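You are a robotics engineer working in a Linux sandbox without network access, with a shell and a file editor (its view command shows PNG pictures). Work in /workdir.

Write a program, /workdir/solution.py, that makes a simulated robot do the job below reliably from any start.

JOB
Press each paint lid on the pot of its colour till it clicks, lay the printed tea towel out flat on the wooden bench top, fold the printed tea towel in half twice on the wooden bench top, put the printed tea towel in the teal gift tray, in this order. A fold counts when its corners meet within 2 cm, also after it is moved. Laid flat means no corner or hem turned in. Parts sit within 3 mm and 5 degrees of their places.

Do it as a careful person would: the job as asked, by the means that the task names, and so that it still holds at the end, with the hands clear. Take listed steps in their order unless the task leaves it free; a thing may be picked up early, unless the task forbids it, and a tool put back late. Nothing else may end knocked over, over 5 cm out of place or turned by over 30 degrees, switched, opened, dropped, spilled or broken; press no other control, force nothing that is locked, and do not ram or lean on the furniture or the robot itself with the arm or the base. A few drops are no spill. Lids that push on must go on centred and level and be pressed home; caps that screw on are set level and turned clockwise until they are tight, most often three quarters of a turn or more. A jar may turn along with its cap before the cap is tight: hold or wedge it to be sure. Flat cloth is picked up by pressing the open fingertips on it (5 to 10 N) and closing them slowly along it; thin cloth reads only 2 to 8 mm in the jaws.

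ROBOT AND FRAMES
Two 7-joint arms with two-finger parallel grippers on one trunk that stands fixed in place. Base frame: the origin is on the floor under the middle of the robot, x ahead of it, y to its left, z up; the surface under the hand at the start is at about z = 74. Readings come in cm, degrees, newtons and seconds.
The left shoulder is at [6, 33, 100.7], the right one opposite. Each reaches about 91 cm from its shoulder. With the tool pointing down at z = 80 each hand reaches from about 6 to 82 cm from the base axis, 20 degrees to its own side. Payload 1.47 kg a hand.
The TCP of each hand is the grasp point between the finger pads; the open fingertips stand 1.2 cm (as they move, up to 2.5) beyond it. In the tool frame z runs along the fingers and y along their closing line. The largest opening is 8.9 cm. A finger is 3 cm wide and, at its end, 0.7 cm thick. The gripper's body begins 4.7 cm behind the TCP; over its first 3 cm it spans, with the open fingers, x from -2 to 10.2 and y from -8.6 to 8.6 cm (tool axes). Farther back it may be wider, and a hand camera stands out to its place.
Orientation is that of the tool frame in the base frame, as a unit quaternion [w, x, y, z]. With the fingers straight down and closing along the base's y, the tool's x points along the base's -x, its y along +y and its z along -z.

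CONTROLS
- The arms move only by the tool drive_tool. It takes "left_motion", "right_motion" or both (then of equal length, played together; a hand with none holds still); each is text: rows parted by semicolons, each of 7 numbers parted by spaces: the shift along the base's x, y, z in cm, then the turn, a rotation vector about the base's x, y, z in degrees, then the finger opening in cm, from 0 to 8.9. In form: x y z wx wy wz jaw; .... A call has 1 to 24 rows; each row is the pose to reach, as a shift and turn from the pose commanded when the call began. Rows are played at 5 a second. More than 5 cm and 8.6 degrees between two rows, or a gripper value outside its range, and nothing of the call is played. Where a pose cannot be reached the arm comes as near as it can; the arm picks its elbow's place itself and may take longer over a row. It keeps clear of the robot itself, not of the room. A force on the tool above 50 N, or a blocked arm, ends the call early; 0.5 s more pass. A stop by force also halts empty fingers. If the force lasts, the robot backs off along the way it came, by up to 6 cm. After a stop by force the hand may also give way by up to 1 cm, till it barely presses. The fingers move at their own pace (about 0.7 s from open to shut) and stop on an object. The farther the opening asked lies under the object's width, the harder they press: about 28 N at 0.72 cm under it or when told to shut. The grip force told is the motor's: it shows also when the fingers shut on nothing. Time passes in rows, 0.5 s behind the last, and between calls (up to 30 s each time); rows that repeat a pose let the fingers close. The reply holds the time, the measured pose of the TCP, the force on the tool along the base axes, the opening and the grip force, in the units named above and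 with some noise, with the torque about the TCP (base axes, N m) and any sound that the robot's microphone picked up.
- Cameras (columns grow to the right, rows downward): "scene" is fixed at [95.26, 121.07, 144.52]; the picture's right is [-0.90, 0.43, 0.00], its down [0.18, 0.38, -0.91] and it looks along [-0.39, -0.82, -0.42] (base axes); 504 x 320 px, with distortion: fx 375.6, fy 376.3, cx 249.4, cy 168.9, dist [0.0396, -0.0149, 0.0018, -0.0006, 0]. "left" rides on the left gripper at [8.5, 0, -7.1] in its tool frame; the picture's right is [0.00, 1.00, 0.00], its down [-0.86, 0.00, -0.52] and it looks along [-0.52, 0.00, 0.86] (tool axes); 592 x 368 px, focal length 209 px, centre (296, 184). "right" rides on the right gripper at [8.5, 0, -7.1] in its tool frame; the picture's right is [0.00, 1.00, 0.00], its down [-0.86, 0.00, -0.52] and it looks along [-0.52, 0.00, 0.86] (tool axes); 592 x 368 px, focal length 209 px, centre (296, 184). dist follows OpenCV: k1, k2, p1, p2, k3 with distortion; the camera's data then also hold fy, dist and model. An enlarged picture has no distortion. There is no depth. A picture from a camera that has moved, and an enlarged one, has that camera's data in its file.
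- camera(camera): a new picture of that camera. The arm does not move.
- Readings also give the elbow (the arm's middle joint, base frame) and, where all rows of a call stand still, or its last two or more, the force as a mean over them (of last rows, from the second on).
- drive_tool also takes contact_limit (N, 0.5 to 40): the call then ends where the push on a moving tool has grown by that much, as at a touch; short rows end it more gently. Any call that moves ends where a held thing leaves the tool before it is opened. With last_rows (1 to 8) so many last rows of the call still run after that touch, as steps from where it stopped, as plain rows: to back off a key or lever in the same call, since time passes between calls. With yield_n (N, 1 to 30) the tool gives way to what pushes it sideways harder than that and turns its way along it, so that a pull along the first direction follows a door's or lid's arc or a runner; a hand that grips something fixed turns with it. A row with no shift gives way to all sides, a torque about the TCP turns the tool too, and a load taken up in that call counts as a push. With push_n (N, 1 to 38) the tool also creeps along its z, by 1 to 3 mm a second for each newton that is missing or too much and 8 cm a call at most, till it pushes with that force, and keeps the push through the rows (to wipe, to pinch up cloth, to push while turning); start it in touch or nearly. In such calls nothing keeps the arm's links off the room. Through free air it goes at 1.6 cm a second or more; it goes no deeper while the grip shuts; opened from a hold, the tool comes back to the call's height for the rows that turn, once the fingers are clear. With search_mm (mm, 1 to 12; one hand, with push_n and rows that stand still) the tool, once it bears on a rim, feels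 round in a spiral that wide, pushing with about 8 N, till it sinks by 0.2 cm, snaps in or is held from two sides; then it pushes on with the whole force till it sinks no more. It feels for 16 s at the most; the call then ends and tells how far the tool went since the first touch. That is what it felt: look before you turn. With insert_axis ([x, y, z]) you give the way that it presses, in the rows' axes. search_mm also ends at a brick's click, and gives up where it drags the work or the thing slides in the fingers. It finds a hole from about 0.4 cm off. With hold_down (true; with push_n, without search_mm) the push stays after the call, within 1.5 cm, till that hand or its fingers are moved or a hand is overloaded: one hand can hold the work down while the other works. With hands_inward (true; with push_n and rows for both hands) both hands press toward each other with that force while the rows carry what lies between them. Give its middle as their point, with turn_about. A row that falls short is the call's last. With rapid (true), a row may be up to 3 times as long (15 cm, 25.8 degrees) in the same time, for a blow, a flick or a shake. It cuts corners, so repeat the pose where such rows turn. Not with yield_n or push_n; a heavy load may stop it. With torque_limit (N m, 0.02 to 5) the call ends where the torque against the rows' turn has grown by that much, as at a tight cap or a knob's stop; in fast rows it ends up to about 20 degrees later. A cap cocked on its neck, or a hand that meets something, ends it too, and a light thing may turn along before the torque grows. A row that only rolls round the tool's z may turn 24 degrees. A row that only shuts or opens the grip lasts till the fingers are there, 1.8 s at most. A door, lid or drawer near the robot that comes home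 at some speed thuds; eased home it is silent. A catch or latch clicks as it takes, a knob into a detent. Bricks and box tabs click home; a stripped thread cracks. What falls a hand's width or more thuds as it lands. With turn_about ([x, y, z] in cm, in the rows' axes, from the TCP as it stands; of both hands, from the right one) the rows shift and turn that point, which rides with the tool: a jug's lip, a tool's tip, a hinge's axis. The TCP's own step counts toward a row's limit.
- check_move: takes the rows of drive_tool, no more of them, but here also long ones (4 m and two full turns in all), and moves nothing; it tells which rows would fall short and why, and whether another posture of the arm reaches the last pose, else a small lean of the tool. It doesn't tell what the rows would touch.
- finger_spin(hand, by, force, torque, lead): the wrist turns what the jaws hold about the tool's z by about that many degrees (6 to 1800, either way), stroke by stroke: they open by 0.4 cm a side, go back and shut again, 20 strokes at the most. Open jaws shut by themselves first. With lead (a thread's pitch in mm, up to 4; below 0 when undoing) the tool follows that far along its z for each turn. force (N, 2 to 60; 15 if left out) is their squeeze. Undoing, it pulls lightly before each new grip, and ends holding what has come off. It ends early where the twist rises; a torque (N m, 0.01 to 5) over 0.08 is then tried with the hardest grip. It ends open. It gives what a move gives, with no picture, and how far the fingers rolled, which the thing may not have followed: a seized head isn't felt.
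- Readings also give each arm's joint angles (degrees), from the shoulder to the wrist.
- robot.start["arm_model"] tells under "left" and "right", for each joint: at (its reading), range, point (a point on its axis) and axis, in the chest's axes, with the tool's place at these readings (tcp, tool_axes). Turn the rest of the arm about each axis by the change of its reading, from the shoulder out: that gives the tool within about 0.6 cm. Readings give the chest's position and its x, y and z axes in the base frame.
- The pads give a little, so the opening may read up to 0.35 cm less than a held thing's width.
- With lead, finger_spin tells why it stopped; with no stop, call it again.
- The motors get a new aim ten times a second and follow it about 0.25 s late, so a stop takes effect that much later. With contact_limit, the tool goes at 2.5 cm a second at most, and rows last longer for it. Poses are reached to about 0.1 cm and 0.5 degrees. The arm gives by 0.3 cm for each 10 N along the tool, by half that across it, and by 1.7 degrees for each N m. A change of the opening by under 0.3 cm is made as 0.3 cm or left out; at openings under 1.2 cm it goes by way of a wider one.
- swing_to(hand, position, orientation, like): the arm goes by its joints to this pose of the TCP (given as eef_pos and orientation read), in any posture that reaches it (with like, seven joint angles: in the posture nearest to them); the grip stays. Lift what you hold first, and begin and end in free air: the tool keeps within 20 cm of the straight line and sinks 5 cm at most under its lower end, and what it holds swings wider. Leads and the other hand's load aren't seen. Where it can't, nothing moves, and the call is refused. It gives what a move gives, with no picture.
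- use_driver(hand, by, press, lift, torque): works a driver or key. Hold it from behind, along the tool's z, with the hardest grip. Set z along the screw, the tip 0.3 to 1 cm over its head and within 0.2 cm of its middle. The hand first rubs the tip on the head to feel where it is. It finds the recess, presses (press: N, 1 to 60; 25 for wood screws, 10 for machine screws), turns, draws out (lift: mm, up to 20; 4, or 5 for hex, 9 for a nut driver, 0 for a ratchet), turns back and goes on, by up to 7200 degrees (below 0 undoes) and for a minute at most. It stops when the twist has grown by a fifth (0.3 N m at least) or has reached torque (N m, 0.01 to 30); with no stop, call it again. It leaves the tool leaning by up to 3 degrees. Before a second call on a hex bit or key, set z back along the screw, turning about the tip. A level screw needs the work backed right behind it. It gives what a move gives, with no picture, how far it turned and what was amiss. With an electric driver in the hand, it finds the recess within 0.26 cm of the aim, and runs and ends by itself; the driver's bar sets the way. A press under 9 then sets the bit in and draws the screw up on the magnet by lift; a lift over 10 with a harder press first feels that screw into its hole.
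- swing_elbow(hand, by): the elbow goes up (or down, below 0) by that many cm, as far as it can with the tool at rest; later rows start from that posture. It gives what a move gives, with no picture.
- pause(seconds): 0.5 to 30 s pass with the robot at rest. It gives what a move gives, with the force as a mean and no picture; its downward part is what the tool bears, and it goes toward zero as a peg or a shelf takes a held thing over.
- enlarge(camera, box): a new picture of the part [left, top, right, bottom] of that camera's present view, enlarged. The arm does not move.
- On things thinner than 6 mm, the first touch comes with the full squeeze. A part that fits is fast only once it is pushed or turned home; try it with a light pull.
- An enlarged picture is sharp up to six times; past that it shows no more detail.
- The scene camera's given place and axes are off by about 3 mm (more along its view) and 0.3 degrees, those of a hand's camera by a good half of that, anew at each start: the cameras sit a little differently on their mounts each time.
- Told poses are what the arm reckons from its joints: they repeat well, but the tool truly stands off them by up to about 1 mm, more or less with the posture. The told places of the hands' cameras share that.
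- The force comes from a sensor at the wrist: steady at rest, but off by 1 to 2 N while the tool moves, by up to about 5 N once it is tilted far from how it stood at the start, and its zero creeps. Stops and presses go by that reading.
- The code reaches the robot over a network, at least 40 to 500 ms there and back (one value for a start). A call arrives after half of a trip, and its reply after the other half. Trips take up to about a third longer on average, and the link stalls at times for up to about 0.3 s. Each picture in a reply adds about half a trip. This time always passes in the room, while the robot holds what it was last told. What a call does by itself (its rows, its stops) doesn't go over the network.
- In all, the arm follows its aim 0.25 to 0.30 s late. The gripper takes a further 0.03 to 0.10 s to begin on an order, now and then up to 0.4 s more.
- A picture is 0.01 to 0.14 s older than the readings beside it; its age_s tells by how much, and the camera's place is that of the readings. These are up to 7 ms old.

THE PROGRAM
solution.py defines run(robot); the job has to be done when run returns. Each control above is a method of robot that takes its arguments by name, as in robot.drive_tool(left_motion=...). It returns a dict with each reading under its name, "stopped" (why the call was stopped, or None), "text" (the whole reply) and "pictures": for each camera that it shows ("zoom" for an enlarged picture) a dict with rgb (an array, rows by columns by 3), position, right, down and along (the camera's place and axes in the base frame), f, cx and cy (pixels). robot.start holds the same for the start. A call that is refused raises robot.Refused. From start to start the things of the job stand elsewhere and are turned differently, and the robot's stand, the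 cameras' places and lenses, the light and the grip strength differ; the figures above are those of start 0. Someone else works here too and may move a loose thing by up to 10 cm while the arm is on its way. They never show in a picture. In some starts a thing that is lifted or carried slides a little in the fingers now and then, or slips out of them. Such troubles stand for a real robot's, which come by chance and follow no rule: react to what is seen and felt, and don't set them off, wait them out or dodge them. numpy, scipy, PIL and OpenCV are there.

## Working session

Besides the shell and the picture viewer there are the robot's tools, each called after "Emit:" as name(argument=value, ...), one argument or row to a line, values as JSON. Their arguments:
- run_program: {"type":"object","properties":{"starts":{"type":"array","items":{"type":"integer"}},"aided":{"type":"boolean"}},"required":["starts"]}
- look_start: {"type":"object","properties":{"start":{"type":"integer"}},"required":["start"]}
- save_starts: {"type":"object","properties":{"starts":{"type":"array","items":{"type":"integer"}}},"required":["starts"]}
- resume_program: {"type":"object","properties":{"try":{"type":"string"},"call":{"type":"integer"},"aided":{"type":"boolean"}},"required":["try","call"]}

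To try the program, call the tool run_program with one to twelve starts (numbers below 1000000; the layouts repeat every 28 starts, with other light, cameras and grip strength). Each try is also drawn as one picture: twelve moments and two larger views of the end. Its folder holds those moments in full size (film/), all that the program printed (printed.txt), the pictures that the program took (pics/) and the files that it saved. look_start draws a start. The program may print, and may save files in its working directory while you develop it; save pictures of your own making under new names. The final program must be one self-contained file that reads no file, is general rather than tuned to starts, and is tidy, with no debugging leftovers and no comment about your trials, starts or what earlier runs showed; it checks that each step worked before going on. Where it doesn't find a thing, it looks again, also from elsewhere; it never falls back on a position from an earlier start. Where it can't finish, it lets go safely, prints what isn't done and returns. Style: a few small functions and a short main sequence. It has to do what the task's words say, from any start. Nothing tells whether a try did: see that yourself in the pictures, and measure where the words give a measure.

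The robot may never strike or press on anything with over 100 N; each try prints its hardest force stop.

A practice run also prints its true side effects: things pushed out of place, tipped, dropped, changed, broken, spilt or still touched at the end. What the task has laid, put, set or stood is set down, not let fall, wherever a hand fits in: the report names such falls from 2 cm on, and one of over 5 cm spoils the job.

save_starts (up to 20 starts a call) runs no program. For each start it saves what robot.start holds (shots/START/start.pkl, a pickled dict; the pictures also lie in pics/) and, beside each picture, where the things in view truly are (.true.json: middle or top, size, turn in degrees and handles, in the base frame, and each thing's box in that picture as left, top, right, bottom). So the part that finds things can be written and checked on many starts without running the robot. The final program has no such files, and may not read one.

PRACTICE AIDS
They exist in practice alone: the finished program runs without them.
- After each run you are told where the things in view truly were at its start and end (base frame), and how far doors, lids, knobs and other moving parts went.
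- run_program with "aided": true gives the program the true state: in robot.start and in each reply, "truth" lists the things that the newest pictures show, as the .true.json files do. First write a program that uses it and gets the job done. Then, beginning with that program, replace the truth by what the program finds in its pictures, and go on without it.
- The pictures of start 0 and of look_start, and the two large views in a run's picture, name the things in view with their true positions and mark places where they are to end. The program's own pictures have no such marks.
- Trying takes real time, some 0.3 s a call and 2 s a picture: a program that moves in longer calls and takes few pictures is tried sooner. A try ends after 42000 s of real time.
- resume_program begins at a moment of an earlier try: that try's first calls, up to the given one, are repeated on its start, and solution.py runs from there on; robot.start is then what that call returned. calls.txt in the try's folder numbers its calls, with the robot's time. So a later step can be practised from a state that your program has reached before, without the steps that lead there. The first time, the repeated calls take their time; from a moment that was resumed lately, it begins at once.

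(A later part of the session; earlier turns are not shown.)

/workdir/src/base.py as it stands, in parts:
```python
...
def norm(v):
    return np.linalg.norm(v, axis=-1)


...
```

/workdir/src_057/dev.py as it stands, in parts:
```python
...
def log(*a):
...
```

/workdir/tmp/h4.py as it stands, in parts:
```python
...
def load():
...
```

View /workdir/tmp/a.png

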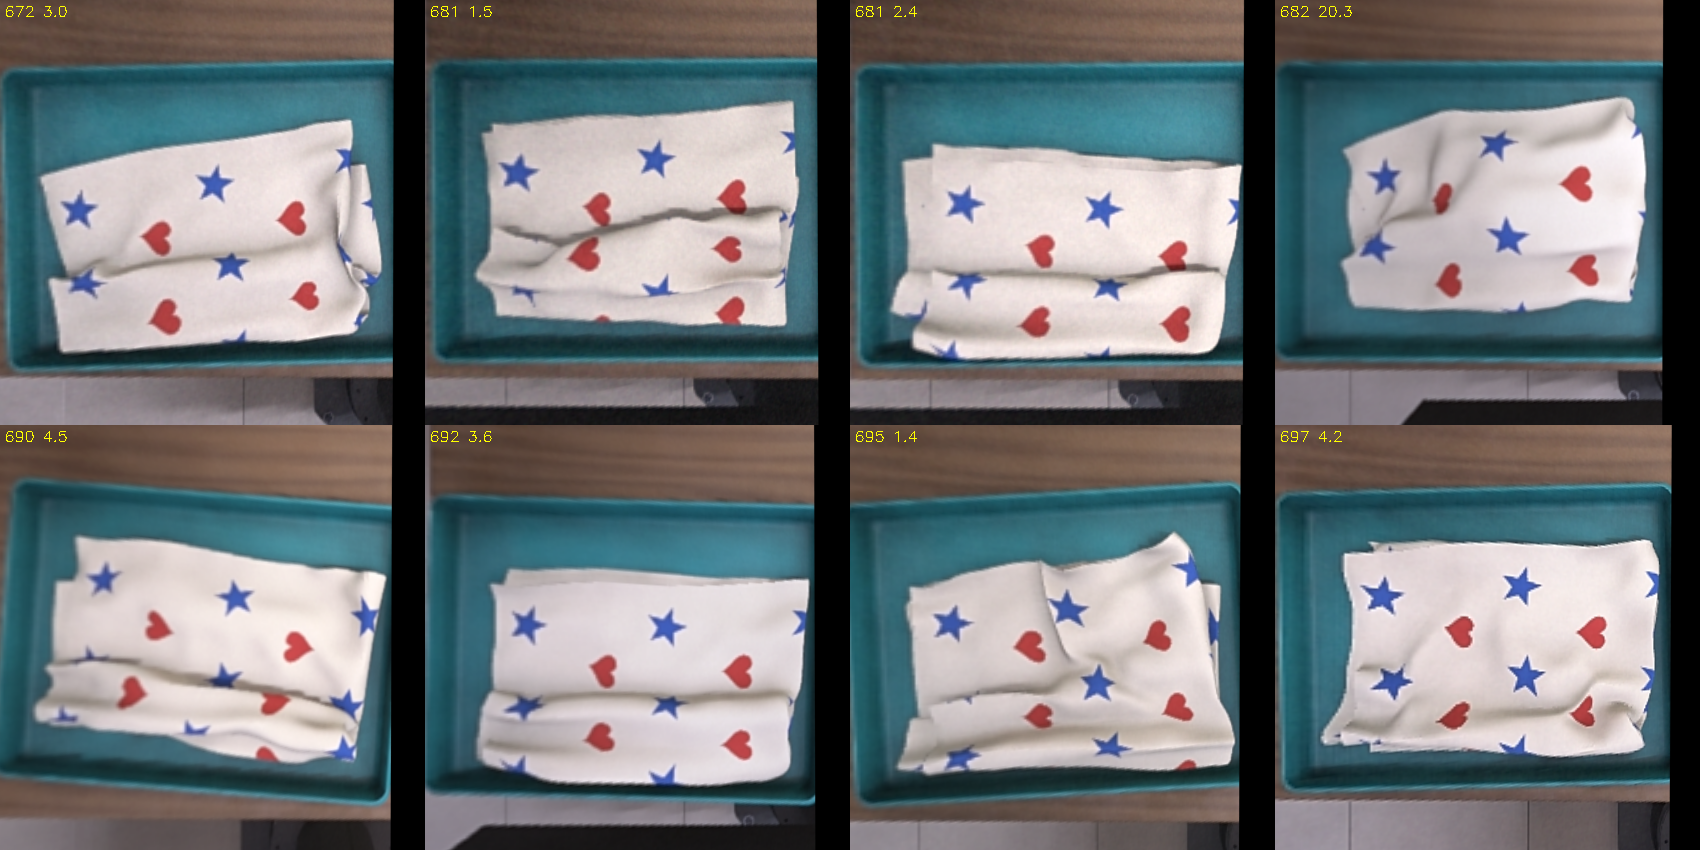

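```bash
cd /workdir; cat > tmp/h6.py <<'E'
import sys; sys.path.insert(0,'tmp')
from h4 import *
rows=[]
for s in load():
    j=s['J']
    if np.ptp(j[:,:2],axis=0).max()>8 or 'T2' not in s or 'LO' not in s: continue
    T,LO,E=s['T2'],s['LO'],s['E2']
    slide=(j[:2,:2]-T[:2,:2]).mean(0); slide_lo=(LO[:2,:2]-T[:2,:2]).mean(0)
    f=lambda c:np.c_[c[:,0],-c[:,1]]
    a=f(j); b=a-a[:2].mean(0); lo=f(LO); lo-=lo[:2].mean(0)
    e=E[2:,0]-E[2:,0].max()
    rows.append([*b[2],*b[3],*(a[2:].max(0)-a[:2].max(0)),slide[0],-slide[1],*lo[2],*lo[3],*e])
    r=np.array(rows[-1]); print(s['name'],'L3',r[0:2],'L4',r[2:4],'out',r[4:6],'slide',r[6:8],'| loose L3',r[8:10],'L4',r[10:12],'pre hem',r[12:],'%.1f'%np.linalg.norm(j[:,None,:2]-j[:,:2],axis=-1).max())
A=np.array(rows); np.set_printoptions(precision=2); print(np.median(A,0)); print(A.std(0)); print(1.48*np.median(abs(A-np.median(A,0)),0))
pickle.dump(A,open('tmp/h6.pkl','wb'))
E
python tmp/h6.py | cut -c1-170
```

```text
053_616 L3 [-0.2  1.6] L4 [-0.3  1.3] out [-0.7  1.3] slide [ 1.0 -0.8] | loose L3 [-0.3  1.6] L4 [-1.2 -0.1] pre hem [-0.4  0.0] 2.1
053_616 L3 [-0.5  0.3] L4 [ 0.9 -0.0] out [ 0.7  0.0] slide [-0.4  1.0] | loose L3 [-0.5 -0.2] L4 [ 0.4 -1.2] pre hem [-0.6  0.0] 1.4
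053_618 L3 [-0.6  0.6] L4 [-0.9 -1.1] out [-0.8  0.4] slide [ 0.2  1.5] | loose L3 [-0.5  0.6] L4 [-0.9 -3.8] pre hem [-0.2  0.0] 1.7
053_619 L3 [-3.0  0.1] L4 [-0.2  0.4] out [-0.3  0.1] slide [ 0.6 -0.0] | loose L3 [-2.2  0.6] L4 [-0.2 -2.1] pre hem [-1.0  0.0] 3.1
053_619 L3 [-1.0  1.4] L4 [-2.0  0.2] out [-1.0  1.3] slide [ 1.2 -0.7] | loose L3 [-1.0  1.4] L4 [-2.2 -1.5] pre hem [ 0.0 -0.4] 2.0
053_622 L3 [ 0.1 -0.2] L4 [ 0.9 -1.8] out [ 0.4 -0.4] slide [-0.0  0.9] | loose L3 [-0.1 -0.4] L4 [ 0.7 -2.1] pre hem [-0.7  0.0] 2.4
053_622 L3 [ 0.2  0.6] L4 [ 0.1 -0.8] out [ 0.0  0.2] slide [ 0.1 -0.0] | loose L3 [ 0.2  0.7] L4 [ 0.0 -0.9] pre hem [ 0.0 -0.1] 1.4
053_622 L3 [ 0.5  0.9] L4 [ 0.3  1.0] out [ 0.1  0.3] slide [ 0.4 -0.2] | loose L3 [-0.5  0.8] L4 [-0.5  0.3] pre hem [-0.8  0.0] 1.6
053_625 L3 [ 0.5  1.2] L4 [ 1.5  0.7] out [ 0.7  1.0] slide [ 0.2 -0.9] | loose L3 [-0.2  1.0] L4 [ 1.4 -0.8] pre hem [-1.6  0.0] 2.5
053_625 L3 [ 0.3  0.4] L4 [-1.7 -0.9] out [ 0.0  0.0] slide [ 1.0  1.2] | loose L3 [-0.0 -2.8] L4 [-0.9 -2.8] pre hem [-0.5  0.0] 2.4
053_626 L3 [-0.4  0.6] L4 [ 0.8  0.8] out [ 0.5  0.5] slide [ 0.1 -0.1] | loose L3 [-0.2  0.5] L4 [ 0.2 -0.5] pre hem [-0.7  0.0] 1.1
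053_627 L3 [ 2.1  0.6] L4 [ 1.4  0.9] out [ 1.8  0.5] slide [ 0.2 -0.2] | loose L3 [ 2.0  0.6] L4 [ 0.6 -0.3] pre hem [ 0.0  0.0] 2.5
053_631 L3 [-0.6  1.0] L4 [-1.0 -1.4] out [-1.0  0.9] slide [ 0.6  0.1] | loose L3 [-1.1  0.2] L4 [-1.0 -1.6] pre hem [-0.3  0.0] 2.4
053_631 L3 [-2.0 -1.8] L4 [-0.3 -0.9] out [-0.3 -1.2] slide [ 0.4  0.2] | loose L3 [-1.7 -1.2] L4 [-0.8 -1.4] pre hem [-1.4  0.0] 2.9
053_632 L3 [-0.2  1.2] L4 [ 0.1 -0.7] out [-0.6  1.0] slide [ 0.6  1.3] | loose L3 [ 0.0  0.9] L4 [-0.3 -3.0] pre hem [ 0.0  0.0] 1.9
053_632 L3 [-0.1  0.1] L4 [-0.2 -0.4] out [-0.1  0.0] slide [ 0.2 -0.3] | loose L3 [-0.1  0.1] L4 [-0.8 -2.0] pre hem [-0.5  0.0] 0.5
053_634 L3 [-0.8  1.2] L4 [-0.8 -0.8] out [-1.0  0.8] slide [ 1.0  0.8] | loose L3 [-1.2 -2.8] L4 [-0.2 -2.9] pre hem [-1.0  0.0] 2.0
053_635 L3 [-0.6  1.6] L4 [-1.9  3.4] out [-0.7  3.1] slide [ 0.5 -0.5] | loose L3 [-0.7  1.3] L4 [-1.7  0.7] pre hem [-1.9  0.0] 4.1
053_639 L3 [-2.6 -1.2] L4 [ 0.6 -1.4] out [ 0.3 -1.4] slide [ 0.2 -0.4] | loose L3 [-2.5 -1.2] L4 [ 0.3 -2.5] pre hem [-2.6  0.0] 3.3
053_639 L3 [-0.3  0.6] L4 [-1.1 -0.2] out [-0.5  0.0] slide [ 0.7  0.4] | loose L3 [-0.3  0.7] L4 [-1.5 -0.5] pre hem [-0.7  0.0] 1.5
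056_645 L3 [-4.0  0.5] L4 [-0.8  0.9] out [-1.3  0.0] slide [ 0.6 -0.3] | loose L3 [-3.6  0.3] L4 [-0.8  0.1] pre hem [-1.4  0.0] 4.5
056_645 L3 [ 0.2  0.6] L4 [-0.6  0.1] out [-0.1  0.4] slide [ 0.2 -0.4] | loose L3 [ 0.1  0.5] L4 [-1.6 -1.0] pre hem [-0.3  0.0] 0.9
056_646 L3 [ 0.2  0.6] L4 [-0.1 -1.1] out [-0.1  0.1] slide [ 0.6 -0.0] | loose L3 [-0.7  0.3] L4 [-0.9 -1.6] pre hem [-0.1  0.0] 1.8
056_648 L3 [ 0.3 -1.7] L4 [-1.2 -1.7] out [ 0.1 -1.9] slide [ 0.5  0.4] | loose L3 [ 0.1 -2.5] L4 [-2.4 -2.1] pre hem [ 0.0 -2.3] 2.1
056_648 L3 [ 0.6 -0.9] L4 [ 0.2 -0.7] out [-0.3 -1.3] slide [ 0.9  0.5] | loose L3 [ 0.6 -0.7] L4 [-0.3 -0.8] pre hem [-0.2  0.0] 2.1
056_650 L3 [-0.2  1.4] L4 [-3.2  0.0] out [-0.3  1.1] slide [ 0.1  0.3] | loose L3 [-0.4  1.4] L4 [-3.4 -0.1] pre hem [ 0.0 -1.0] 3.3
056_651 L3 [ 1.2  0.6] L4 [-0.5  0.1] out [ 0.8  0.1] slide [ 0.5 -0.4] | loose L3 [ 1.1  0.6] L4 [-1.5 -1.0] pre hem [-0.1  0.0] 1.8
056_653 L3 [ 0.9  0.1] L4 [ 0.3 -0.4] out [ 0.4 -0.3] slide [ 0.2  0.1] | loose L3 [ 0.9  0.1] L4 [ 0.1 -0.5] pre hem [-0.1  0.0] 1.4
056_655 L3 [-0.7 -1.4] L4 [ 1.3 -1.2] out [ 1.1 -1.4] slide [ 0.7  1.8] | loose L3 [-0.4 -1.6] L4 [ 1.4 -3.0] pre hem [-0.7  0.0] 2.1
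056_657 L3 [ 0.3  1.7] L4 [-2.1  1.5] out [ 0.3  1.2] slide [-0.0 -0.0] | loose L3 [ 1.9  1.1] L4 [ 0.0  0.5] pre hem [-0.1  0.0] 2.9
056_659 L3 [ 1.0  0.9] L4 [ 1.2  0.3] out [ 1.1  0.5] slide [-0.2 -0.1] | loose L3 [ 1.0  0.9] L4 [ 1.0 -0.9] pre hem [-0.4  0.0] 1.6
056_659 L3 [-1.0 -0.9] L4 [-0.5  0.2] out [-0.7 -0.4] slide [ 0.2  2.7] | loose L3 [-1.4 -0.2] L4 [-0.2 -2.2] pre hem [-1.5  0.0] 1.7
056_659 L3 [ 0.8  1.1] L4 [ 1.4  0.4] out [ 1.1  0.3] slide [ 0.4 -0.2] | loose L3 [ 0.5 -0.3] L4 [ 0.6 -1.8] pre hem [-0.7  0.0] 2.1
056_662 L3 [ 0.2  0.7] L4 [-0.3  0.2] out [ 0.0  0.4] slide [ 0.6  0.6] | loose L3 [ 0.1  0.8] L4 [-1.5 -0.4] pre hem [ 0.0 -0.1] 0.9
056_663 L3 [-2.9 -0.5] L4 [-0.2 -2.2] out [-0.5 -0.7] slide [-0.2  0.6] | loose L3 [-1.8  0.1] L4 [-0.8 -2.8] pre hem [-1.9  0.0] 3.2
056_663 L3 [-2.0 -0.2] L4 [ 0.2 -1.2] out [-0.1 -0.7] slide [ 0.2 -0.1] | loose L3 [-2.1 -0.1] L4 [-0.2 -2.4] pre hem [-1.7  0.0] 2.5
056_663 L3 [-1.7  0.3] L4 [ 0.2 -1.5] out [ 0.0 -0.1] slide [ 0.1  0.1] | loose L3 [-1.7  0.1] L4 [ 0.3 -2.1] pre hem [-1.4  0.0] 2.6
056_669 L3 [-0.6  1.1] L4 [-0.2  0.2] out [-0.3  1.0] slide [ 0.6  0.0] | loose L3 [-0.8  0.9] L4 [-0.5 -1.4] pre hem [-0.5  0.0] 1.3
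056_669 L3 [-1.8  2.8] L4 [-1.6  2.2] out [-2.1  2.7] slide [ 0.5  0.2] | loose L3 [-1.8  2.6] L4 [-1.6  1.8] pre hem [-0.7  0.0] 3.8
056_669 L3 [ 0.1 -0.1] L4 [-1.3 -0.8] out [-0.2 -0.2] slide [ 0.4  0.2] | loose L3 [ 0.0 -0.1] L4 [-1.4 -1.0] pre hem [ 0.0 -0.4] 1.7
058_672 L3 [-0.2  0.4] L4 [ 0.5 -0.4] out [-0.3  0.2] slide [ 0.4 -0.2] | loose L3 [-0.3  0.5] L4 [ 0.2 -1.3] pre hem [-0.9  0.0] 1.7
058_674 L3 [-0.2  0.7] L4 [-2.6  0.2] out [-0.7  0.4] slide [ 0.9  0.8] | loose L3 [-0.0  0.5] L4 [-2.5 -2.3] pre hem [ 0.0 -1.5] 3.0
058_675 L3 [ 1.2  0.7] L4 [-0.0  0.1] out [ 0.9  0.1] slide [ 0.1  0.4] | loose L3 [ 1.1  0.5] L4 [-0.2 -0.7] pre hem [-0.1  0.0] 1.6
058_677 L3 [-0.1  1.2] L4 [-4.7 -3.2] out [-0.5  0.9] slide [ 1.0 -0.3] | loose L3 [-0.0  0.5] L4 [-4.2 -3.7] pre hem [-0.7  0.0] 6.4
058_679 L3 [-0.7  0.2] L4 [-0.3 -1.6] out [-0.5 -0.2] slide [ 1.0  0.5] | loose L3 [-0.2 -0.2] L4 [-0.3 -2.6] pre hem [-0.8  0.0] 2.1
058_681 L3 [ 0.4  0.8] L4 [-0.0 -1.2] out [ 0.0  0.2] slide [ 1.1 -0.0] | loose L3 [ 0.0  0.7] L4 [-0.4 -1.8] pre hem [ 0.0 -0.5] 2.0
058_681 L3 [-1.1  0.7] L4 [-1.8  0.1] out [-1.2  0.2] slide [ 1.3  0.4] | loose L3 [-1.1  0.5] L4 [-1.9 -0.2] pre hem [ 0.0  0.0] 2.0
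058_682 L3 [ 0.7 -0.7] L4 [ 0.2 -0.6] out [ 0.4 -0.9] slide [ 0.1  1.1] | loose L3 [ 0.6 -1.1] L4 [-0.4 -2.4] pre hem [ 0.0 -0.4] 1.4
058_682 L3 [-4.1 -0.1] L4 [-1.0 -0.8] out [-1.1 -0.3] slide [ 0.6  0.1] | loose L3 [-3.3  0.5] L4 [-1.0 -0.9] pre hem [-1.6  0.0] 4.2
058_686 L3 [-0.3  1.5] L4 [-1.8  0.7] out [-0.5  1.4] slide [ 1.1  0.0] | loose L3 [-0.5  1.5] L4 [-2.0 -0.3] pre hem [ 0.0 -1.0] 2.2
058_690 L3 [-0.6 -0.9] L4 [ 0.1 -2.1] out [-0.3 -1.6] slide [ 0.1  0.1] | loose L3 [-1.6 -0.9] L4 [ 0.2 -3.0] pre hem [-1.2  0.0] 2.8
058_692 L3 [ 0.5  0.2] L4 [-0.2 -0.8] out [ 0.0 -0.4] slide [ 0.5  0.8] | loose L3 [ 0.3  0.0] L4 [-0.6 -2.7] pre hem [ 0.0 -0.4] 1.5
058_695 L3 [-1.4  0.8] L4 [-0.0  1.4] out [-0.3  1.3] slide [ 0.4 -0.8] | loose L3 [-1.2  1.1] L4 [-0.1  0.6] pre hem [-1.1  0.0] 1.7
058_697 L3 [ 0.0  1.2] L4 [-1.6  0.2] out [-0.2  0.7] slide [ 1.1 -0.3] | loose L3 [-0.0  1.2] L4 [-1.9 -0.2] pre hem [ 0.0 -2.3] 2.0
[-0.23  0.60 -0.25 -0.25 -0.20  0.20  0.45  0.07 -0.35  0.50 -0.50 -1.40 -0.50  0.00]
[ 1.23  0.90  1.19  1.15  0.69  0.94  0.39  0.67  1.11  1.04  1.10  1.19  0.63  0.50]
[ 0.78  0.67  0.85  0.96  0.52  0.74  0.44  0.48  0.78  0.70  1.00  1.41  0.74  0.00]
```

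```bash
cd /workdir; cat > tmp/m3.py <<'E'
import sys,itertools; sys.path.insert(0,'tmp')
from h4 import *
import h1
J=[];P=[]
for s in load():
    j=s['J']
    if np.ptp(j[:,:2],axis=0).max()>8: continue
    a=np.c_[j[:,0],-j[:,1]]; J.append(a-a.mean(0)); P.append(s['E2'][2,0]-s['E2'][3,0])
J=np.array(J);P=np.array(P)
# transfer residuals from the A/D landings of 058
R=[]
for s in h1.load():
    if abs(s['H']-s['H'].mean(0)).max()>6: continue
    j=s['J']; a=np.c_[j[:,0],-j[:,1]]; a-=a.mean(0)
    for k,g,q,p,n in s['land']:
        if k in('A','D','A2','D2') and g==-5:
            b=np.c_[q[:,1],q[:,0]]; b-=b.mean(0); R.append(b-a)
R=np.array(R); np.set_printoptions(precision=2); print(len(R),'mean',R.mean(0).T,'sd',R.std(0).T,'median',np.median(R,0).T,sep='\n')
gap=lambda q:np.linalg.norm(q[...,:,None,:]-q[...,None,:,:],axis=-1).max((-1,-2))
sg=lambda g:1/(1+np.exp((g-2)/0.12))
def score(l,r,th,ts,lat=0):
    B=J.copy(); B[:,2,0]+=l; B[:,1,0]+=r
    B[:,2:,0]-=(np.maximum(P+l,0)-np.maximum(P,0))[:,None]
    B[:,2:,0]+=(B[:,:2,0].max(1)-J[:,:2,0].max(1))[:,None]+th
    B[:,2:,1]+=ts; B[:,2,1]-=lat; B[:,1,1]+=lat;  B[:,2:,1]+=lat
    b=sg(gap(B)); t=sg(gap(B[:,None]+R))
    return b.mean(),(b[:,None]*t).mean(),t.mean()
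print('now',np.round(score(0,0,0,0),3))
res=sorted(((score(*p)[1],score(*p)[0],p) for p in itertools.product((-.3,0,.3,.6),(0,.3,.6,.9),(-.3,0,.3,.6),(-.6,-.3,0,.3),(-.3,0,.3,.6))),reverse=True)
for r in res[:12]: print('%.3f %.3f'%r[:2],r[2])
for i,n in enumerate('l r th ts lat'.split()):
    print(n,[ '%.3f'%score(*(np.eye(5)[i]*v))[1] for v in (-.6,-.3,0,.3,.6)])
E
python tmp/m3.py
```

```text
20
mean
[[-0.51 -0.06  0.00  0.57]
 [-0.44 -0.13  0.32  0.25]]
sd
[[ 0.61  0.52  0.67  0.64]
 [ 0.83  0.35  0.46  0.66]]
median
[[-0.61 -0.15 -0.06  0.61]
 [-0.20 -0.07  0.33  0.22]]
now [ 0.47  0.11  0.15]
0.122 0.455 (-0.3, 0, 0, -0.3, 0.3)
0.119 0.468 (-0.3, 0.3, 0, -0.3, 0.3)
0.117 0.461 (-0.3, 0, 0, -0.3, 0)
0.116 0.406 (-0.3, 0, 0, -0.6, 0.3)
0.116 0.464 (-0.3, 0, 0.3, -0.3, 0.3)
0.115 0.416 (-0.3, 0.3, -0.3, -0.3, 0.3)
0.114 0.408 (-0.3, 0.3, 0, -0.6, 0.3)
0.114 0.465 (-0.3, 0.3, 0, -0.3, 0)
0.113 0.411 (-0.3, 0, 0, -0.6, 0)
0.113 0.403 (-0.3, 0, -0.3, -0.3, 0.3)
0.113 0.434 (0, 0, 0, -0.3, 0.3)
0.113 0.474 (-0.3, 0.3, 0.3, -0.3, 0.3)
l ['0.106', '0.111', '0.106', '0.094', '0.087']
r ['0.086', '0.101', '0.106', '0.102', '0.095']
th ['0.102', '0.105', '0.106', '0.096', '0.073']
ts ['0.102', '0.110', '0.106', '0.093', '0.073']
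lat ['0.066', '0.091', '0.106', '0.106', '0.096']
```

```bash
cd /workdir; cat > tmp/h7.py <<'E'
import re,glob,sys
for d in sorted(sum((glob.glob(f'/workdir/runs/{r}_start*') for r in sys.argv[1:]),[])):
    t=0;o=[];t0=0
    for l in open(d+'/log.txt'):
        m=re.match(r'#\d+ \[(\d+)\]',l)
        if m: t=int(m[1]); continue
        a=l.split(); k=a[0] if a else ''
        tag=None
        if k=='VIEW_flat': tag=('\n   ' if a[1]=='0' else '')+'V%s%s'%('*' if a[2]=='True' else '',{'False':'d','None':'d','90':'n','22':'l'}.get(a[3],a[3]))
        if k=='CORNERS': tag='F1'
        if k=='JUDGE': tag='F2'
        if k=='JUDGED': tag='G'
        if k=='INTRAY': tag='T'
        if k=='SETBACK' and 'spread' in l: tag='!'+re.findall(r"'(\w+)'",l)[1][:9]
        if tag: o.append('+%d %s'%(t-t0,tag)); t0=t
    print(d[-7:].replace('tart',''),' '.join(o))
E
python tmp/h7.py 056 058 | cut -c1-230
```

```text
645 +234 
   Vd +670 !take_ear +25 Vd +914 !take_ear +69 Vd +580 Vn +56 !pull_taut +56 Vd +442 V*n +134 V*n +137 V*n +110 F1 +186 F2 +92 
   Vd +409 Vn +146 V*n +128 F1 +201 F2 +126 G +302 T +126 
   Vd +580 !take_ear +24 Vd
646 +395 
   Vd +634 Vd +550 Vl +162 V*n +129 F1 +183 F2 +87 
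   Vd +1048 Vn +128 V*n +100 F1 +187 
   Vd +545 Vd +573 !take_ear +27 Vd +454 Vn
648 +269 
   Vd +744 Vn +167 V*n +188 F1 +229 F2 +73 
   Vd +786 Vd +540 Vn +122 Vn +120 Vn +133 Vd +400 Vd +413 !take_ear +25 Vd +453 Vn +132 V*n +111 F1 +205 F2 +114 G +311 T +120 
   Vd
650 +263 
   Vd +656 !take_ear +61 Vd +1000 Vd +453 Vd +525 Vn +135 V*n +92 F1 +170 F2 +86 G +199 T +81 
   Vd +434 !take_ear +78 Vd +752 !take_ear +69 Vd +721 !take_ear +83 Vd
651 +312 
   Vd +682 !take_ear +50 Vd +1165 Vn +144 V*n +113 F1 +190 F2 +115 G +201 T +125 
   Vd +604 !take_diag +48 Vd +957 Vd +629 Vn
653 +291 
   Vd +824 Vd +547 Vd +462 !take_ear +22 Vd +430 Vn +138 Vn +122 Vn +135 V*d +92 F1 +161 F2 +115 G +399 T +91 
   Vd +504 Vd +597 Vn +67 !pull_taut +55 Vd +473 Vl
655 +313 
   Vd +626 Vn +161 V*n +182 F1 +241 
   Vd +691 Vd +585 Vd +492 Vd +424 V*n +103 V*n +76 F1 +126 F2 +92 G +392 T +11 
   Vd +601 !take_ear +24 Vd +480 Vn
657 +415 
   Vd +602 Vn +150 Vn +167 V*n +125 F1 +232 F2 +117 G +216 T +97 
   Vd +673 !take_ear +35 Vd +483 Vn +61 !pull_taut +51 Vd +1308 Vn +4 !take_edge +9 Vd +600 Vd
659 +349 
   Vd +956 V*n +174 V*n +152 F1 +219 F2 +116 G +334 T +87 
   Vd +1038 Vd +479 Vn +136 V*n +115 F1 +214 F2 +133 
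   Vd +620 Vl +187 V*n +116 F1 +167 F2 +113 G +297 T +58 
   Vd
662 +378 
   Vd +613 Vn +151 V*n +125 F1 +203 F2 +174 G +477 T +130 
   Vd +1043 !take_ear +34 Vd +1306 Vd +825 Vn
663 +280 
   Vd +688 Vn +151 Vn +173 V*n +140 F1 +352 F2 +118 G +343 T +43 
   Vd +689 Vn +137 V*n +115 F1 +184 F2 +115 G +186 T +76 
   Vd +1258 Vn +136 V*n +152 V*n +111 F1 +184 F2 +79 G +235 
   Vd
669 +594 
   Vd +946 Vd +536 V*n +161 V*n +96 F1 +164 F2 +119 G +390 T +94 
   Vd +558 Vn +140 V*n +83 F1 +121 F2 +30 
   Vd +1104 Vn +152 V*n +111 F1 +157 F2 +88 G +148 T +66 
   Vd
672 +355 
   Vd +886 Vn +187 V*n +189 F1 +256 F2 +1702 T +96 
   Vd +869 Vn
674 +487 
   Vd +919 Vd +488 !pull_taut +67 Vd +967 Vd +580 Vn +166 V*n +152 F1 +240 F2
675 +296 
   Vd +863 Vd +521 !take_ear +88 Vd +871 !take_ear +29 Vd +805 Vd +723 V*n +155 V*n +120 F1 +203 F2 +212 
   Vd
677 +342 
   Vd +893 Vn +188 V*n +143 F1 +252 F2 +11 
   Vd +1256 Vd +709 Vd +457 Vd +639 Vn
679 +358 
   Vd +1395 Vd +649 V*n +158 Vn +166 V*n +153 F1 +279 F2 +370 
   Vd +1121 Vd
681 +266 
   Vd +874 Vn +180 V*n +122 F1 +263 F2 +1049 T +175 
   Vd +712 Vl +155 V*n +113 F1 +222 F2 +1086 T +105 
   Vd
682 +350 
   Vd +696 !take_ear +31 Vd +592 Vn +161 V*n +131 F1 +208 F2 +1156 T +135 
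   Vd +691 Vn +95 V*n +126 F1 +270 F2
686 +413 
   Vd +903 V*n +199 V*n +160 F1 +354 F2 +494 
   Vd +1486 !take_ear +44 Vd +490 V*n
690 +364 
   Vd +834 Vd +469 !pull_taut +72 Vd +473 !take_ear +74 Vd +614 V*n +171 V*n +135 F1 +241 F2 +1141 T +103 
   Vd
692 +438 
   Vd +907 !take_ear +36 Vd +545 Vn +154 V*n +209 F1 +228 F2 +1623 T +124 
   Vd +1128 Vn
695 +392 
   Vd +1083 Vd +624 Vn +78 !pull_taut +97 Vd +574 V*n +177 V*n +143 F1 +245 F2 +1168 T +161 
   Vd
697 +480 
   Vd +553 !take_ear +82 Vd +807 V*n +188 V*n +163 F1 +348 F2 +1473 T +111 
   Vd +632 !take_ear +19 Vd
```

```bash
cd /workdir; python - <<'E'
import re,glob,sys,numpy as np
sys.path.insert(0,'tmp'); from g10 import C
np.set_printoptions(precision=1,suppress=True,linewidth=220)
for d in sorted(glob.glob('runs/05[368]_start*')):
    L=open(d+'/log.txt').read().split('\n'); prev=None; armed=False
    for i,l in enumerate(L):
        if l.startswith('VIEW_flat 0') and 'TW' in l:
            c=C(l); armed=np.ptp(c[:,:2],axis=0).max()<6 and prev; i0=i
        if l.startswith('JUDGE'): prev=True
        if l.startswith('PINCHED') and armed:
            armed=False
            p=re.search(r'n=\d+ (\[[^]]*\])',L[i-1])[1]
            loads=[x[5:].split(',')[0] for x in L[i0:i] if x.startswith('LOAD')]
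            nxt=next((x for x in L[i:] if x.startswith(('TIP','FETCHED'))),'')
            print(d[-12:],l,'tries',sum(x.startswith('PRESS') for x in L[i0:i]),loads,'rel',np.array(eval(p)[:2])-c[:,:2].mean(0),'yaw',eval(p)[3],'|',re.findall(r'\[[^]]*\]',nxt)[-2] if nxt.startswith('TIP') else nxt[:90])
E
```

```text
056_start645 PINCHED right 0.25 tries 1 ['[3.4', '[5.0'] rel [-2.8  2.6] yaw 236.46 | [45.6, 37.1, 1.2, 21.6]
056_start645 PINCHED left 0.25 tries 1 ['[8.4'] rel [-11.7 -19.4] yaw 142.08 | FETCHED TW (71.0 -1.6 0.5) (63.6 -5.3 1.5) (60.5 -4.4 0.7) (67.4 14.8 0.9) xy 20.5 xyz 20.
056_start646 PINCHED right 0.47 tries 1 ['[3.0', '[5.2'] rel [-4.5  2.6] yaw 237.13 | [17.6, 24.6, 29.1, 19.0]
056_start648 PINCHED right 0.29 tries 1 ['[4.0', '[5.4'] rel [-4.1  1. ] yaw 243.34 | [26.8, 3.8, 34.7, 42.1]
056_start650 PINCHED left 0.26 tries 1 ['[12.5'] rel [-11.8 -18.9] yaw 141.83 | FETCHED TW (58.1 10.4 0.4) (68.3 14.1 0.1) (66.3 12.3 0.1) (66.6 8.7 0.1) xy 10.9 xyz 10.9
056_start651 PINCHED left 0.27 tries 1 ['[9.2'] rel [-11.9 -18.9] yaw 141.97 | FETCHED TW (68.0 -19.9 0.5) (53.0 -15.8 0.5) (56.4 -15.2 1.3) (65.1 -7.8 0.1) xy 15.6 xyz 
056_start653 PINCHED left 0.17 tries 1 ['[9.0'] rel [-12.3 -19.1] yaw 141.57 | FETCHED TW (55.0 -1.5 0.1) (48.0 -2.0 0.1) (40.5 -11.8 0.5) (50.5 -12.4 0.1) xy 17.8 xyz 1
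056_start657 PINCHED left 0.27 tries 1 ['[10.8'] rel [-13.4 -18.2] yaw 137.44 | FETCHED TW (57.5 13.1 0.1) (54.7 8.0 0.1) (53.7 7.9 0.1) (56.6 16.0 0.1) xy 8.6 xyz 8.6 op
056_start659 PINCHED left 0.21 tries 1 ['[10.1'] rel [-12.4 -18.5] yaw 141.46 | FETCHED TW (63.6 12.7 0.1) (50.3 21.1 1.4) (49.8 13.9 0.1) (64.6 15.3 0.1) xy 15.7 xyz 15.
056_start659 PINCHED right 0.39 tries 1 ['[2.4', '[5.3'] rel [-3.1  3.3] yaw 229.03 | [41.7, 35.2, 3.8, 19.0]
056_start662 PINCHED left 0.24 tries 1 ['[12.4'] rel [-14.3 -16.6] yaw 138.16 | FETCHED TW (56.2 -12.3 0.1) (66.3 -3.4 0.1) (71.3 -12.9 0.2) (58.2 -14.2 0.1) xy 15.1 xyz 
056_start663 PINCHED left 0.19 tries 1 ['[8.1'] rel [-12.  -18.5] yaw 141.1 | FETCHED TW (55.6 -5.4 0.1) (63.5 -8.5 0.1) (67.9 1.0 0.1) (55.3 -3.6 0.1) xy 13.9 xyz 13.9
056_start663 PINCHED left 0.64 tries 2 ['[11.0', '[9.2'] rel [-11.9 -17.5] yaw 140.01 | FETCHED TW (72.6 -6.1 0.1) (73.3 -3.1 0.2) (67.9 -0.1 0.1) (72.9 -7.4 0.1) xy 8.8 xyz 8.8 
056_start669 PINCHED left 0.28 tries 1 ['[9.9'] rel [-11.8 -19. ] yaw 143.38 | FETCHED TW (68.9 9.5 0.1) (56.2 17.6 0.2) (57.8 14.0 0.1) (70.6 12.5 0.1) xy 15.3 xyz 15.3
056_start669 PINCHED right 0.94 tries 1 ['[1.9', '[5.3'] rel [-3.8  4.1] yaw 242.93 | [31.2, 22.2, 13.8, 27.3]
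058_start672 PINCHED left 0.28 tries 1 ['[11.9'] rel [ -6.5 -20. ] yaw 146.28 | FETCHED TW (54.1 10.6 0.1) (60.6 9.7 0.7) (64.1 2.5 0.2) (59.4 8.8 0.1) xy 12.9 xyz 12.9 o
058_start677 PINCHED right 0.28 tries 1 ['[2.0', '[5.0'] rel [-3.3  1.7] yaw 238.15 | [21.3, 1.9, 2.6, 23.0]
058_start681 PINCHED left 0.24 tries 1 ['[11.3'] rel [-11.  -18.4] yaw 140.85 | FETCHED TW (54.2 -7.1 0.1) (59.0 -2.7 0.8) (63.0 -6.5 0.1) (55.4 -11.6 0.1) xy 9.6 xyz 9.6
058_start686 PINCHED right 0.36 tries 1 ['[2.3', '[5.5'] rel [-3.9  2.7] yaw 238.31 | [30.8, 10.7, 6.3, 23.9]
058_start692 PINCHED left 0.24 tries 1 ['[13.7'] rel [-10.4 -18.4] yaw 141.21 | FETCHED TW (44.8 5.4 0.1) (58.8 9.3 0.1) (58.6 0.5 0.1) (45.9 4.1 0.1) xy 14.6 xyz 14.6 op
058_start697 PINCHED left 0.53 tries 1 ['[10.1'] rel [-10.8 -17.8] yaw 141.21 | FETCHED TW (63.6 6.1 0.1) (67.0 15.4 0.1) (66.4 13.4 0.1) (65.6 10.6 1.0) xy 9.9 xyz 9.9 o
```

```bash
cd /workdir; awk '/VIEW_flat 0/{n++} n==1' runs/056_start657/log.txt | sed -E 's/F\[[^]]*\]//g; s/ TW.*//; s/ j7=-?[0-9]+//g; s/, -?[0-9.]+, -?[0-9.]+\]/]/g; s/\.[0-9]+,/,/g' | grep -v -E "^(LOAD|PRESS|TRAYSEEN)" | head -128 | cut -c1-125
```

```text
VIEW_flat 0 False None 0.22
#227 [417] t=372.0  l n=12 [51, 47, 103, 270.16]  w8.89 | r n=12 [44, -32, 103, 90.16]  w8.89 |   
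#228 [417] PIC 28 left [[66.8], [59.8], [64.6], [65.5]] 0.21 80.3
#229 [423] t=376.8  l n=20 [58, 33, 75, 135.95]  w4.02 |   
#230 [431] t=378.2  l n=4 [58, 33, 74, 135.59]  w4.02 |   
#231 [446] t=380.3  l n=7 [59, 34, 74, 135.08]  w0.62 |   
#232 [457] t=381.8  l n=2 [59, 35, 76, 135.95]  w0.20 |   
PINCHED left 0.2
#233 [483] t=386.1  l n=18 [26, 1, 120, 180.0]  w0.20 |   
#234 [512] t=390.4  l n=18 [71, 21, 82, 179.89]  w0.20 |   
#235 [519] t=391.4  l n=2 [72, 22, 76, 179.77]  w0.20 |   
#236 [528] t=393.2  l n=3 [72, 22, 83, 179.77]  w3.51 |   
#237 [530] t=395.8  l n=10 [47, 41, 115, 180.11]  w8.89 | r n=10 [41, 3, 97, 90.0]  w8.89 |   
#238 [531] t=396.8 swing_elbow r n=1 [41, 3, 97, 90.0]  w8.89 | {'hand': 'right', 'by': 15}  ['right hand out of reach, appro
#239 [532] PIC 29 right [[38.4], [43.5], [58.2], [47.7]] 0.28 79.3
FETCHED
#240 [534] t=399.0  r n=7 [41, 9, 75, 112.75]  w4.02 |   
#241 [542] t=400.4  r n=4 [41, 9, 74, 112.75]  w4.02 |   
#242 [547] t=401.2  r n=1 [41, 9, 74, 112.75]  w4.02 |   
#243 [560] t=403.3  r n=7 [43, 10, 74, 112.59]  w0.20 |   
#244 [567] t=404.3  r n=2 [43, 10, 76, 112.43]  w0.20 |   
PINCHED right 0.2
#245 [600] t=410.3  r n=23 [17, -0, 131, 180.23]  w0.16 |   
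#246 [632] t=415.8  r n=24 [76, -14, 83, 180.12]  w0.16 |   
#247 [642] t=417.6  r n=5 [61, -21, 91, 180.0]  w0.16 |   
#248 [647] t=418.5 swing_elbow r n=1 [61, -21, 91, 180.0]  w0.16 | {'hand': 'right', 'by': 15}  ['right hand out of reach, ap
#249 [663] t=422.3  l n=12 [34, 0, 96, 269.84]  w8.89 |   
#250 [664] PIC 30 left [[48.3], [63.1], [36.8], [39.6]] 0.35 93.2
TIP 3.0 47.21 [([36, -17.7], np.float64(0.0))] 0.16 [22, 2.4] [24, 42.7]
#251 [678] t=425.3  l n=7 [35, 3, 75, 258.88]  w4.21 |   
#252 [686] t=426.7  l n=4 [35, 3, 74, 258.88]  w4.21 |   
#253 [690] t=427.5  l n=1 [35, 3, 74, 258.88]  w4.25 |   
#254 [703] t=429.6  l n=7 [37, 2, 74, 258.88]  w0.31 |   
#255 [712] t=430.6  l n=2 [37, 3, 76, 258.72]  w0.31 |   
#256 [746] t=435.2  l n=16 [64, 20, 111, 179.89]  w0.31 | r n=16 [64, -24, 111, 90.24]  w0.16 |   
#257 [777] t=439.4  l n=13 [29, 19, 78, 180.23]  w0.31 | r n=13 [28, -23, 78, 89.6]  w0.16 |   
#258 [794] t=441.8  r n=3 [29, -23, 85, 89.6]  w3.43 |   
#259 [810] t=444.3  r n=9 [53, 0, 97, 90.0]  w8.89 |   
#260 [812] PIC 31 right [[49.5], [27.8], [57.8], [30.8]] 0.52 80.3
EARS [57, 10.13] 30.42 [([58, 10.1], np.float64(0.0), -14)] [31, 46.6] [16, 47.5]
#261 [831] t=447.3  r n=11 [56, 10, 75, 147.23]  w4.25 |   
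#262 [840] t=448.7  r n=4 [56, 10, 74, 147.23]  w4.25 |   
#263 [846] t=449.6  r n=1 [56, 10, 74, 147.23]  w4.25 |   
#264 [860] t=451.6  r n=7 [55, 8, 74, 147.48]  w0.23 |   
#265 [868] t=452.6  r n=2 [55, 8, 76, 147.01]  w0.23 |   
#266 [892] t=455.9  l n=9 [35, 15, 100, 179.77]  w0.31 | r n=9 [35, -10, 101, 90.4]  w0.23 |   
#267 [899] t=456.8  l n=1 [36, 16, 101, 179.89]  w0.31 | r n=1 [35, -12, 101, 89.84]  w0.23 |   
#268 [905] t=457.7  l n=1 [35, 16, 101, 179.89]  w0.31 | r n=1 [36, -12, 101, 89.84]  w0.23 |   
#269 [911] t=458.5  l n=1 [36, 17, 100, 180.46]  w0.31 | r n=1 [35, -13, 100, 89.84]  w0.23 |   
#270 [916] t=459.3  l n=1 [35, 17, 100, 180.0]  w0.31 | r n=1 [35, -13, 100, 90.32]  w0.23 |   
#271 [922] t=460.2  l n=1 [36, 18, 101, 179.66]  w0.31 | r n=1 [36, -14, 101, 90.0]  w0.23 |   
NOTE U33.3/4.4/-0.11
#272 [943] t=463.2  l n=12 [17, 16, 123, 90.32]  w0.27 | r n=12 [16, -16, 124, 90.0]  w0.23 |   
#273 [983] t=469.0  l n=22 [66, 15, 78, 89.92]  w0.27 | r n=22 [66, -16, 78, 90.0]  w0.23 |   
#274 [997] t=470.9  l n=6 [73, 15, 75, 89.92]  w0.31 | r n=6 [72, -16, 74, 90.08]  w0.23 |   
#275 [1011] t=473.3  l n=9 [75, 16, 80, 89.92]  w1.40 | r n=9 [75, -16, 80, 90.0]  w1.40 |   
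COMBED [27, 0.0]
#276 [1014] t=476.3  l n=12 [48, 41, 116, 180.23]  w8.85 | r n=12 [49, -6, 112, 89.84]  w8.85 |   
#277 [1015] t=477.3 swing_elbow l n=1 [48, 41, 116, 180.11]  w8.89 | {'hand': 'left', 'by': 15}  ['left hand out of reach, ap
#278 [1016] t=478.2 swing_elbow r n=1 [49, -6, 112, 89.84]  w8.89 | {'hand': 'right', 'by': 15}  ['right hand out of reach, a
#279 [1016] PIC 32 left [[35.5], [27.6], [74.6], [80.1]] 0.82 76.2
#280 [1017] PIC 33 right [[35.5], [27.6], [74.6], [80.1]] 0.82 76.2
VIEW_flat 1 False 90 0.88
#281 [1019] t=481.4  l n=10 [35, 19, 83, 253.58]  w8.89 | r n=10 [29, -3, 84, 73.58]  w8.89 |   
#282 [1020] PIC 34 left [[35.5], [27.6], [74.6], [80.1]] 0.82 76.2
#283 [1020] PIC 35 right [[35.5], [27.6], [74.6], [80.1]] 0.82 76.2
ENDS 1 0 [36, 21.46] [27, -5.27]
#284 [1022] t=483.0  l n=3 [36, 18, 75, 252.18]  w4.21 | r n=3 [29, -3, 75, 72.34]  w4.21 |   
#285 [1029] t=484.6  l n=4 [36, 18, 74, 252.18]  w4.21 | r n=4 [29, -3, 74, 72.34]  w4.25 |   
#286 [1034] t=485.4  l n=1 [36, 18, 74, 252.18]  w4.25 | r n=1 [29, -3, 74, 72.34]  w4.25 |   
#287 [1050] t=488.0  l n=7 [38, 17, 74, 252.18]  w0.23 | r n=7 [31, -3, 74, 72.59]  w0.23 |   
SHUT 0.23 0.23
#288 [1058] t=489.0  l n=2 [38, 18, 76, 252.75]  w0.23 | r n=2 [31, -3, 76, 72.27]  w0.23 |   
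HELD True 0.23 0.23 [38.03] [31.16]
#289 [1070] t=490.9  l n=6 [36, 13, 100, 269.84]  w0.23 | r n=6 [35, -9, 100, 90.08]  w0.23 |   
#290 [1076] t=491.7  l n=1 [35, 14, 101, 269.51]  w0.23 | r n=1 [36, -10, 101, 90.4]  w0.23 |   
NOTE U25.6/12.8/0.06
#291 [1091] t=493.9  l n=8 [17, 15, 123, 269.84]  w0.23 | r n=8 [16, -10, 123, 90.32]  w0.23 |   
#292 [1131] t=499.0  l n=22 [66, 15, 78, 270.16]  w0.20 | r n=22 [66, -9, 78, 89.84]  w0.23 |   
#293 [1146] t=501.0  l n=6 [72, 15, 74, 270.08]  w0.20 | r n=6 [72, -9, 74, 89.76]  w0.23 |   
#294 [1161] t=504.3  l n=9 [75, 16, 80, 270.73]  w1.44 | r n=9 [75, -11, 79, 89.27]  w1.40 |   
COMBED [27, 2.68]
#295 [1164] t=508.1  l n=12 [48, 41, 116, 179.66]  w8.85 | r n=12 [49, -6, 112, 90.08]  w8.89 |   
#296 [1165] t=509.0 swing_elbow l n=1 [48, 41, 116, 179.77]  w8.85 | {'hand': 'left', 'by': 15}  ['left hand out of reach, ap
#297 [1165] t=509.9 swing_elbow r n=1 [49, -6, 112, 90.08]  w8.89 | {'hand': 'right', 'by': 15}  ['right hand out of reach, a
#298 [1166] PIC 36 left [[75.7], [73.4], [33.2], [31.7]] 0.9 75.6
#299 [1167] PIC 37 right [[75.7], [73.4], [33.2], [31.7]] 0.9 75.6
VIEW_flat 2 False 90 0.95
#300 [1170] t=514.3  l n=12 [33, 17, 84, 272.27]  w8.85 | r n=12 [34, -12, 84, 91.62]  w8.89 |   
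#301 [1171] PIC 38 left [[75.7], [73.4], [33.2], [31.7]] 0.9 75.6
#302 [1171] PIC 39 right [[75.7], [73.4], [33.2], [31.7]] 0.9 75.6
ENDS 1 0 [31, 19.32] [33, -15.11]
#303 [1172] t=516.1  l n=4 [32, 16, 75, 272.19]  w4.21 | r n=4 [34, -12, 75, 92.68]  w4.25 |   
#304 [1177] t=517.5  l n=4 [32, 16, 74, 272.43]  w4.21 | r n=4 [34, -12, 74, 92.27]  w4.25 |   
#305 [1185] t=518.4  l n=1 [32, 16, 74, 272.43]  w4.25 | r n=1 [34, -12, 74, 92.27]  w4.29 |   
#306 [1203] t=520.9  l n=7 [35, 16, 74, 272.51]  w0.27 | r n=7 [36, -12, 74, 92.43]  w0.23 |   
SHUT 0.27 0.23
#307 [1211] t=521.9  l n=2 [34, 17, 76, 272.59]  w0.27 | r n=2 [36, -12, 76, 92.43]  w0.23 |   
HELD True 0.27 0.23 [34.87] [36.2]
#308 [1225] t=523.8  l n=6 [35, 14, 101, 269.84]  w0.27 | r n=6 [36, -11, 101, 90.0]  w0.23 |   
#309 [1231] t=524.7  l n=1 [36, 16, 100, 269.84]  w0.27 | r n=1 [35, -12, 100, 90.0]  w0.23 |   
#310 [1237] t=525.5  l n=1 [36, 16, 100, 269.84]  w0.27 | r n=1 [36, -12, 101, 90.08]  w0.23 |   
#311 [1244] t=526.5  l n=1 [35, 17, 101, 270.32]  w0.27 | r n=1 [35, -13, 101, 89.68]  w0.23 |   
NOTE U30.9/3.0/0.00
#312 [1259] t=528.7  l n=8 [17, 15, 123, 270.16]  w0.27 | r n=8 [17, -14, 123, 90.32]  w0.23 |   
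#313 [1300] t=534.5  l n=22 [66, 15, 78, 269.92]  w0.27 | r n=22 [66, -14, 78, 89.68]  w0.23 |   
#314 [1314] t=536.4  l n=6 [72, 15, 74, 269.92]  w0.27 | r n=6 [72, -14, 74, 90.0]  w0.23 |   
#315 [1326] t=539.8  l n=9 [75, 15, 80, 269.92]  w1.36 | r n=9 [75, -14, 80, 89.92]  w1.36 |   
COMBED [27, 0.5]
#316 [1329] t=543.6  l n=12 [48, 41, 115, 179.89]  w8.89 | r n=12 [49, -6, 111, 90.16]  w8.85 |   
RELAX left [-103, 21, 112, 85, -20.9]
#317 [1332] t=547.4 swing_to l n=1 [48, 41, 115, 179.66]  w8.89 | {'hand': 'left', 'position': [48.09], 'orientation': [-0, 1
#318 [1332] t=548.3 swing_elbow l n=1 [48, 41, 116, 179.66]  w8.89 | {'hand': 'left', 'by': 15}  ['left hand out of reach, ap
#319 [1333] t=549.3 swing_elbow r n=1 [49, -6, 111, 90.16]  w8.85 | {'hand': 'right', 'by': 15}  ['right hand out of reach, a
#320 [1333] PIC 40 left [[26.3], [26.5], [75.2], [74.8]] 1.0 75.5
#321 [1334] PIC 41 right [[26.3], [26.5], [75.2], [74.8]] 1.0 75.5
VIEW_flat 3 True 90 1.06
#322 [1337] t=553.7  l n=12 [27, 17, 84, 269.92]  w8.89 | r n=12 [27, -15, 84, 89.68]  w8.85 |   
#323 [1338] PIC 42 left [[26.3], [26.5], [75.2], [74.8]] 1.0 75.5
#324 [1339] PIC 43 right [[26.3], [26.5], [75.2], [74.8]] 1.0 75.5
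ENDS 1 0 [26, 18.54] [26, -16.66]
#325 [1340] t=555.6  l n=3 [27, 17, 75, 270.16]  w4.17 | r n=3 [27, -15, 75, 90.32]  w4.21 |   
#326 [1347] t=558.1  l n=4 [27, 17, 74, 270.16]  w4.17 | r n=4 [27, -15, 74, 90.0]  w4.21 |   
#327 [1351] t=558.9  l n=1 [27, 17, 74, 270.16]  w4.17 | r n=1 [27, -15, 74, 90.0]  w4.25 |   
#328 [1364] t=561.0  l n=7 [29, 16, 74, 270.16]  w0.23 | r n=7 [29, -15, 74, 90.08]  w0.74 |   
SHUT 0.23 0.74
#329 [1372] t=562.1  l n=2 [29, 17, 76, 270.32]  w0.23 | r n=2 [29, -15, 76, 90.32]  w0.23 |   
HELD True 0.23 0.23 [29.32] [29.39]
```

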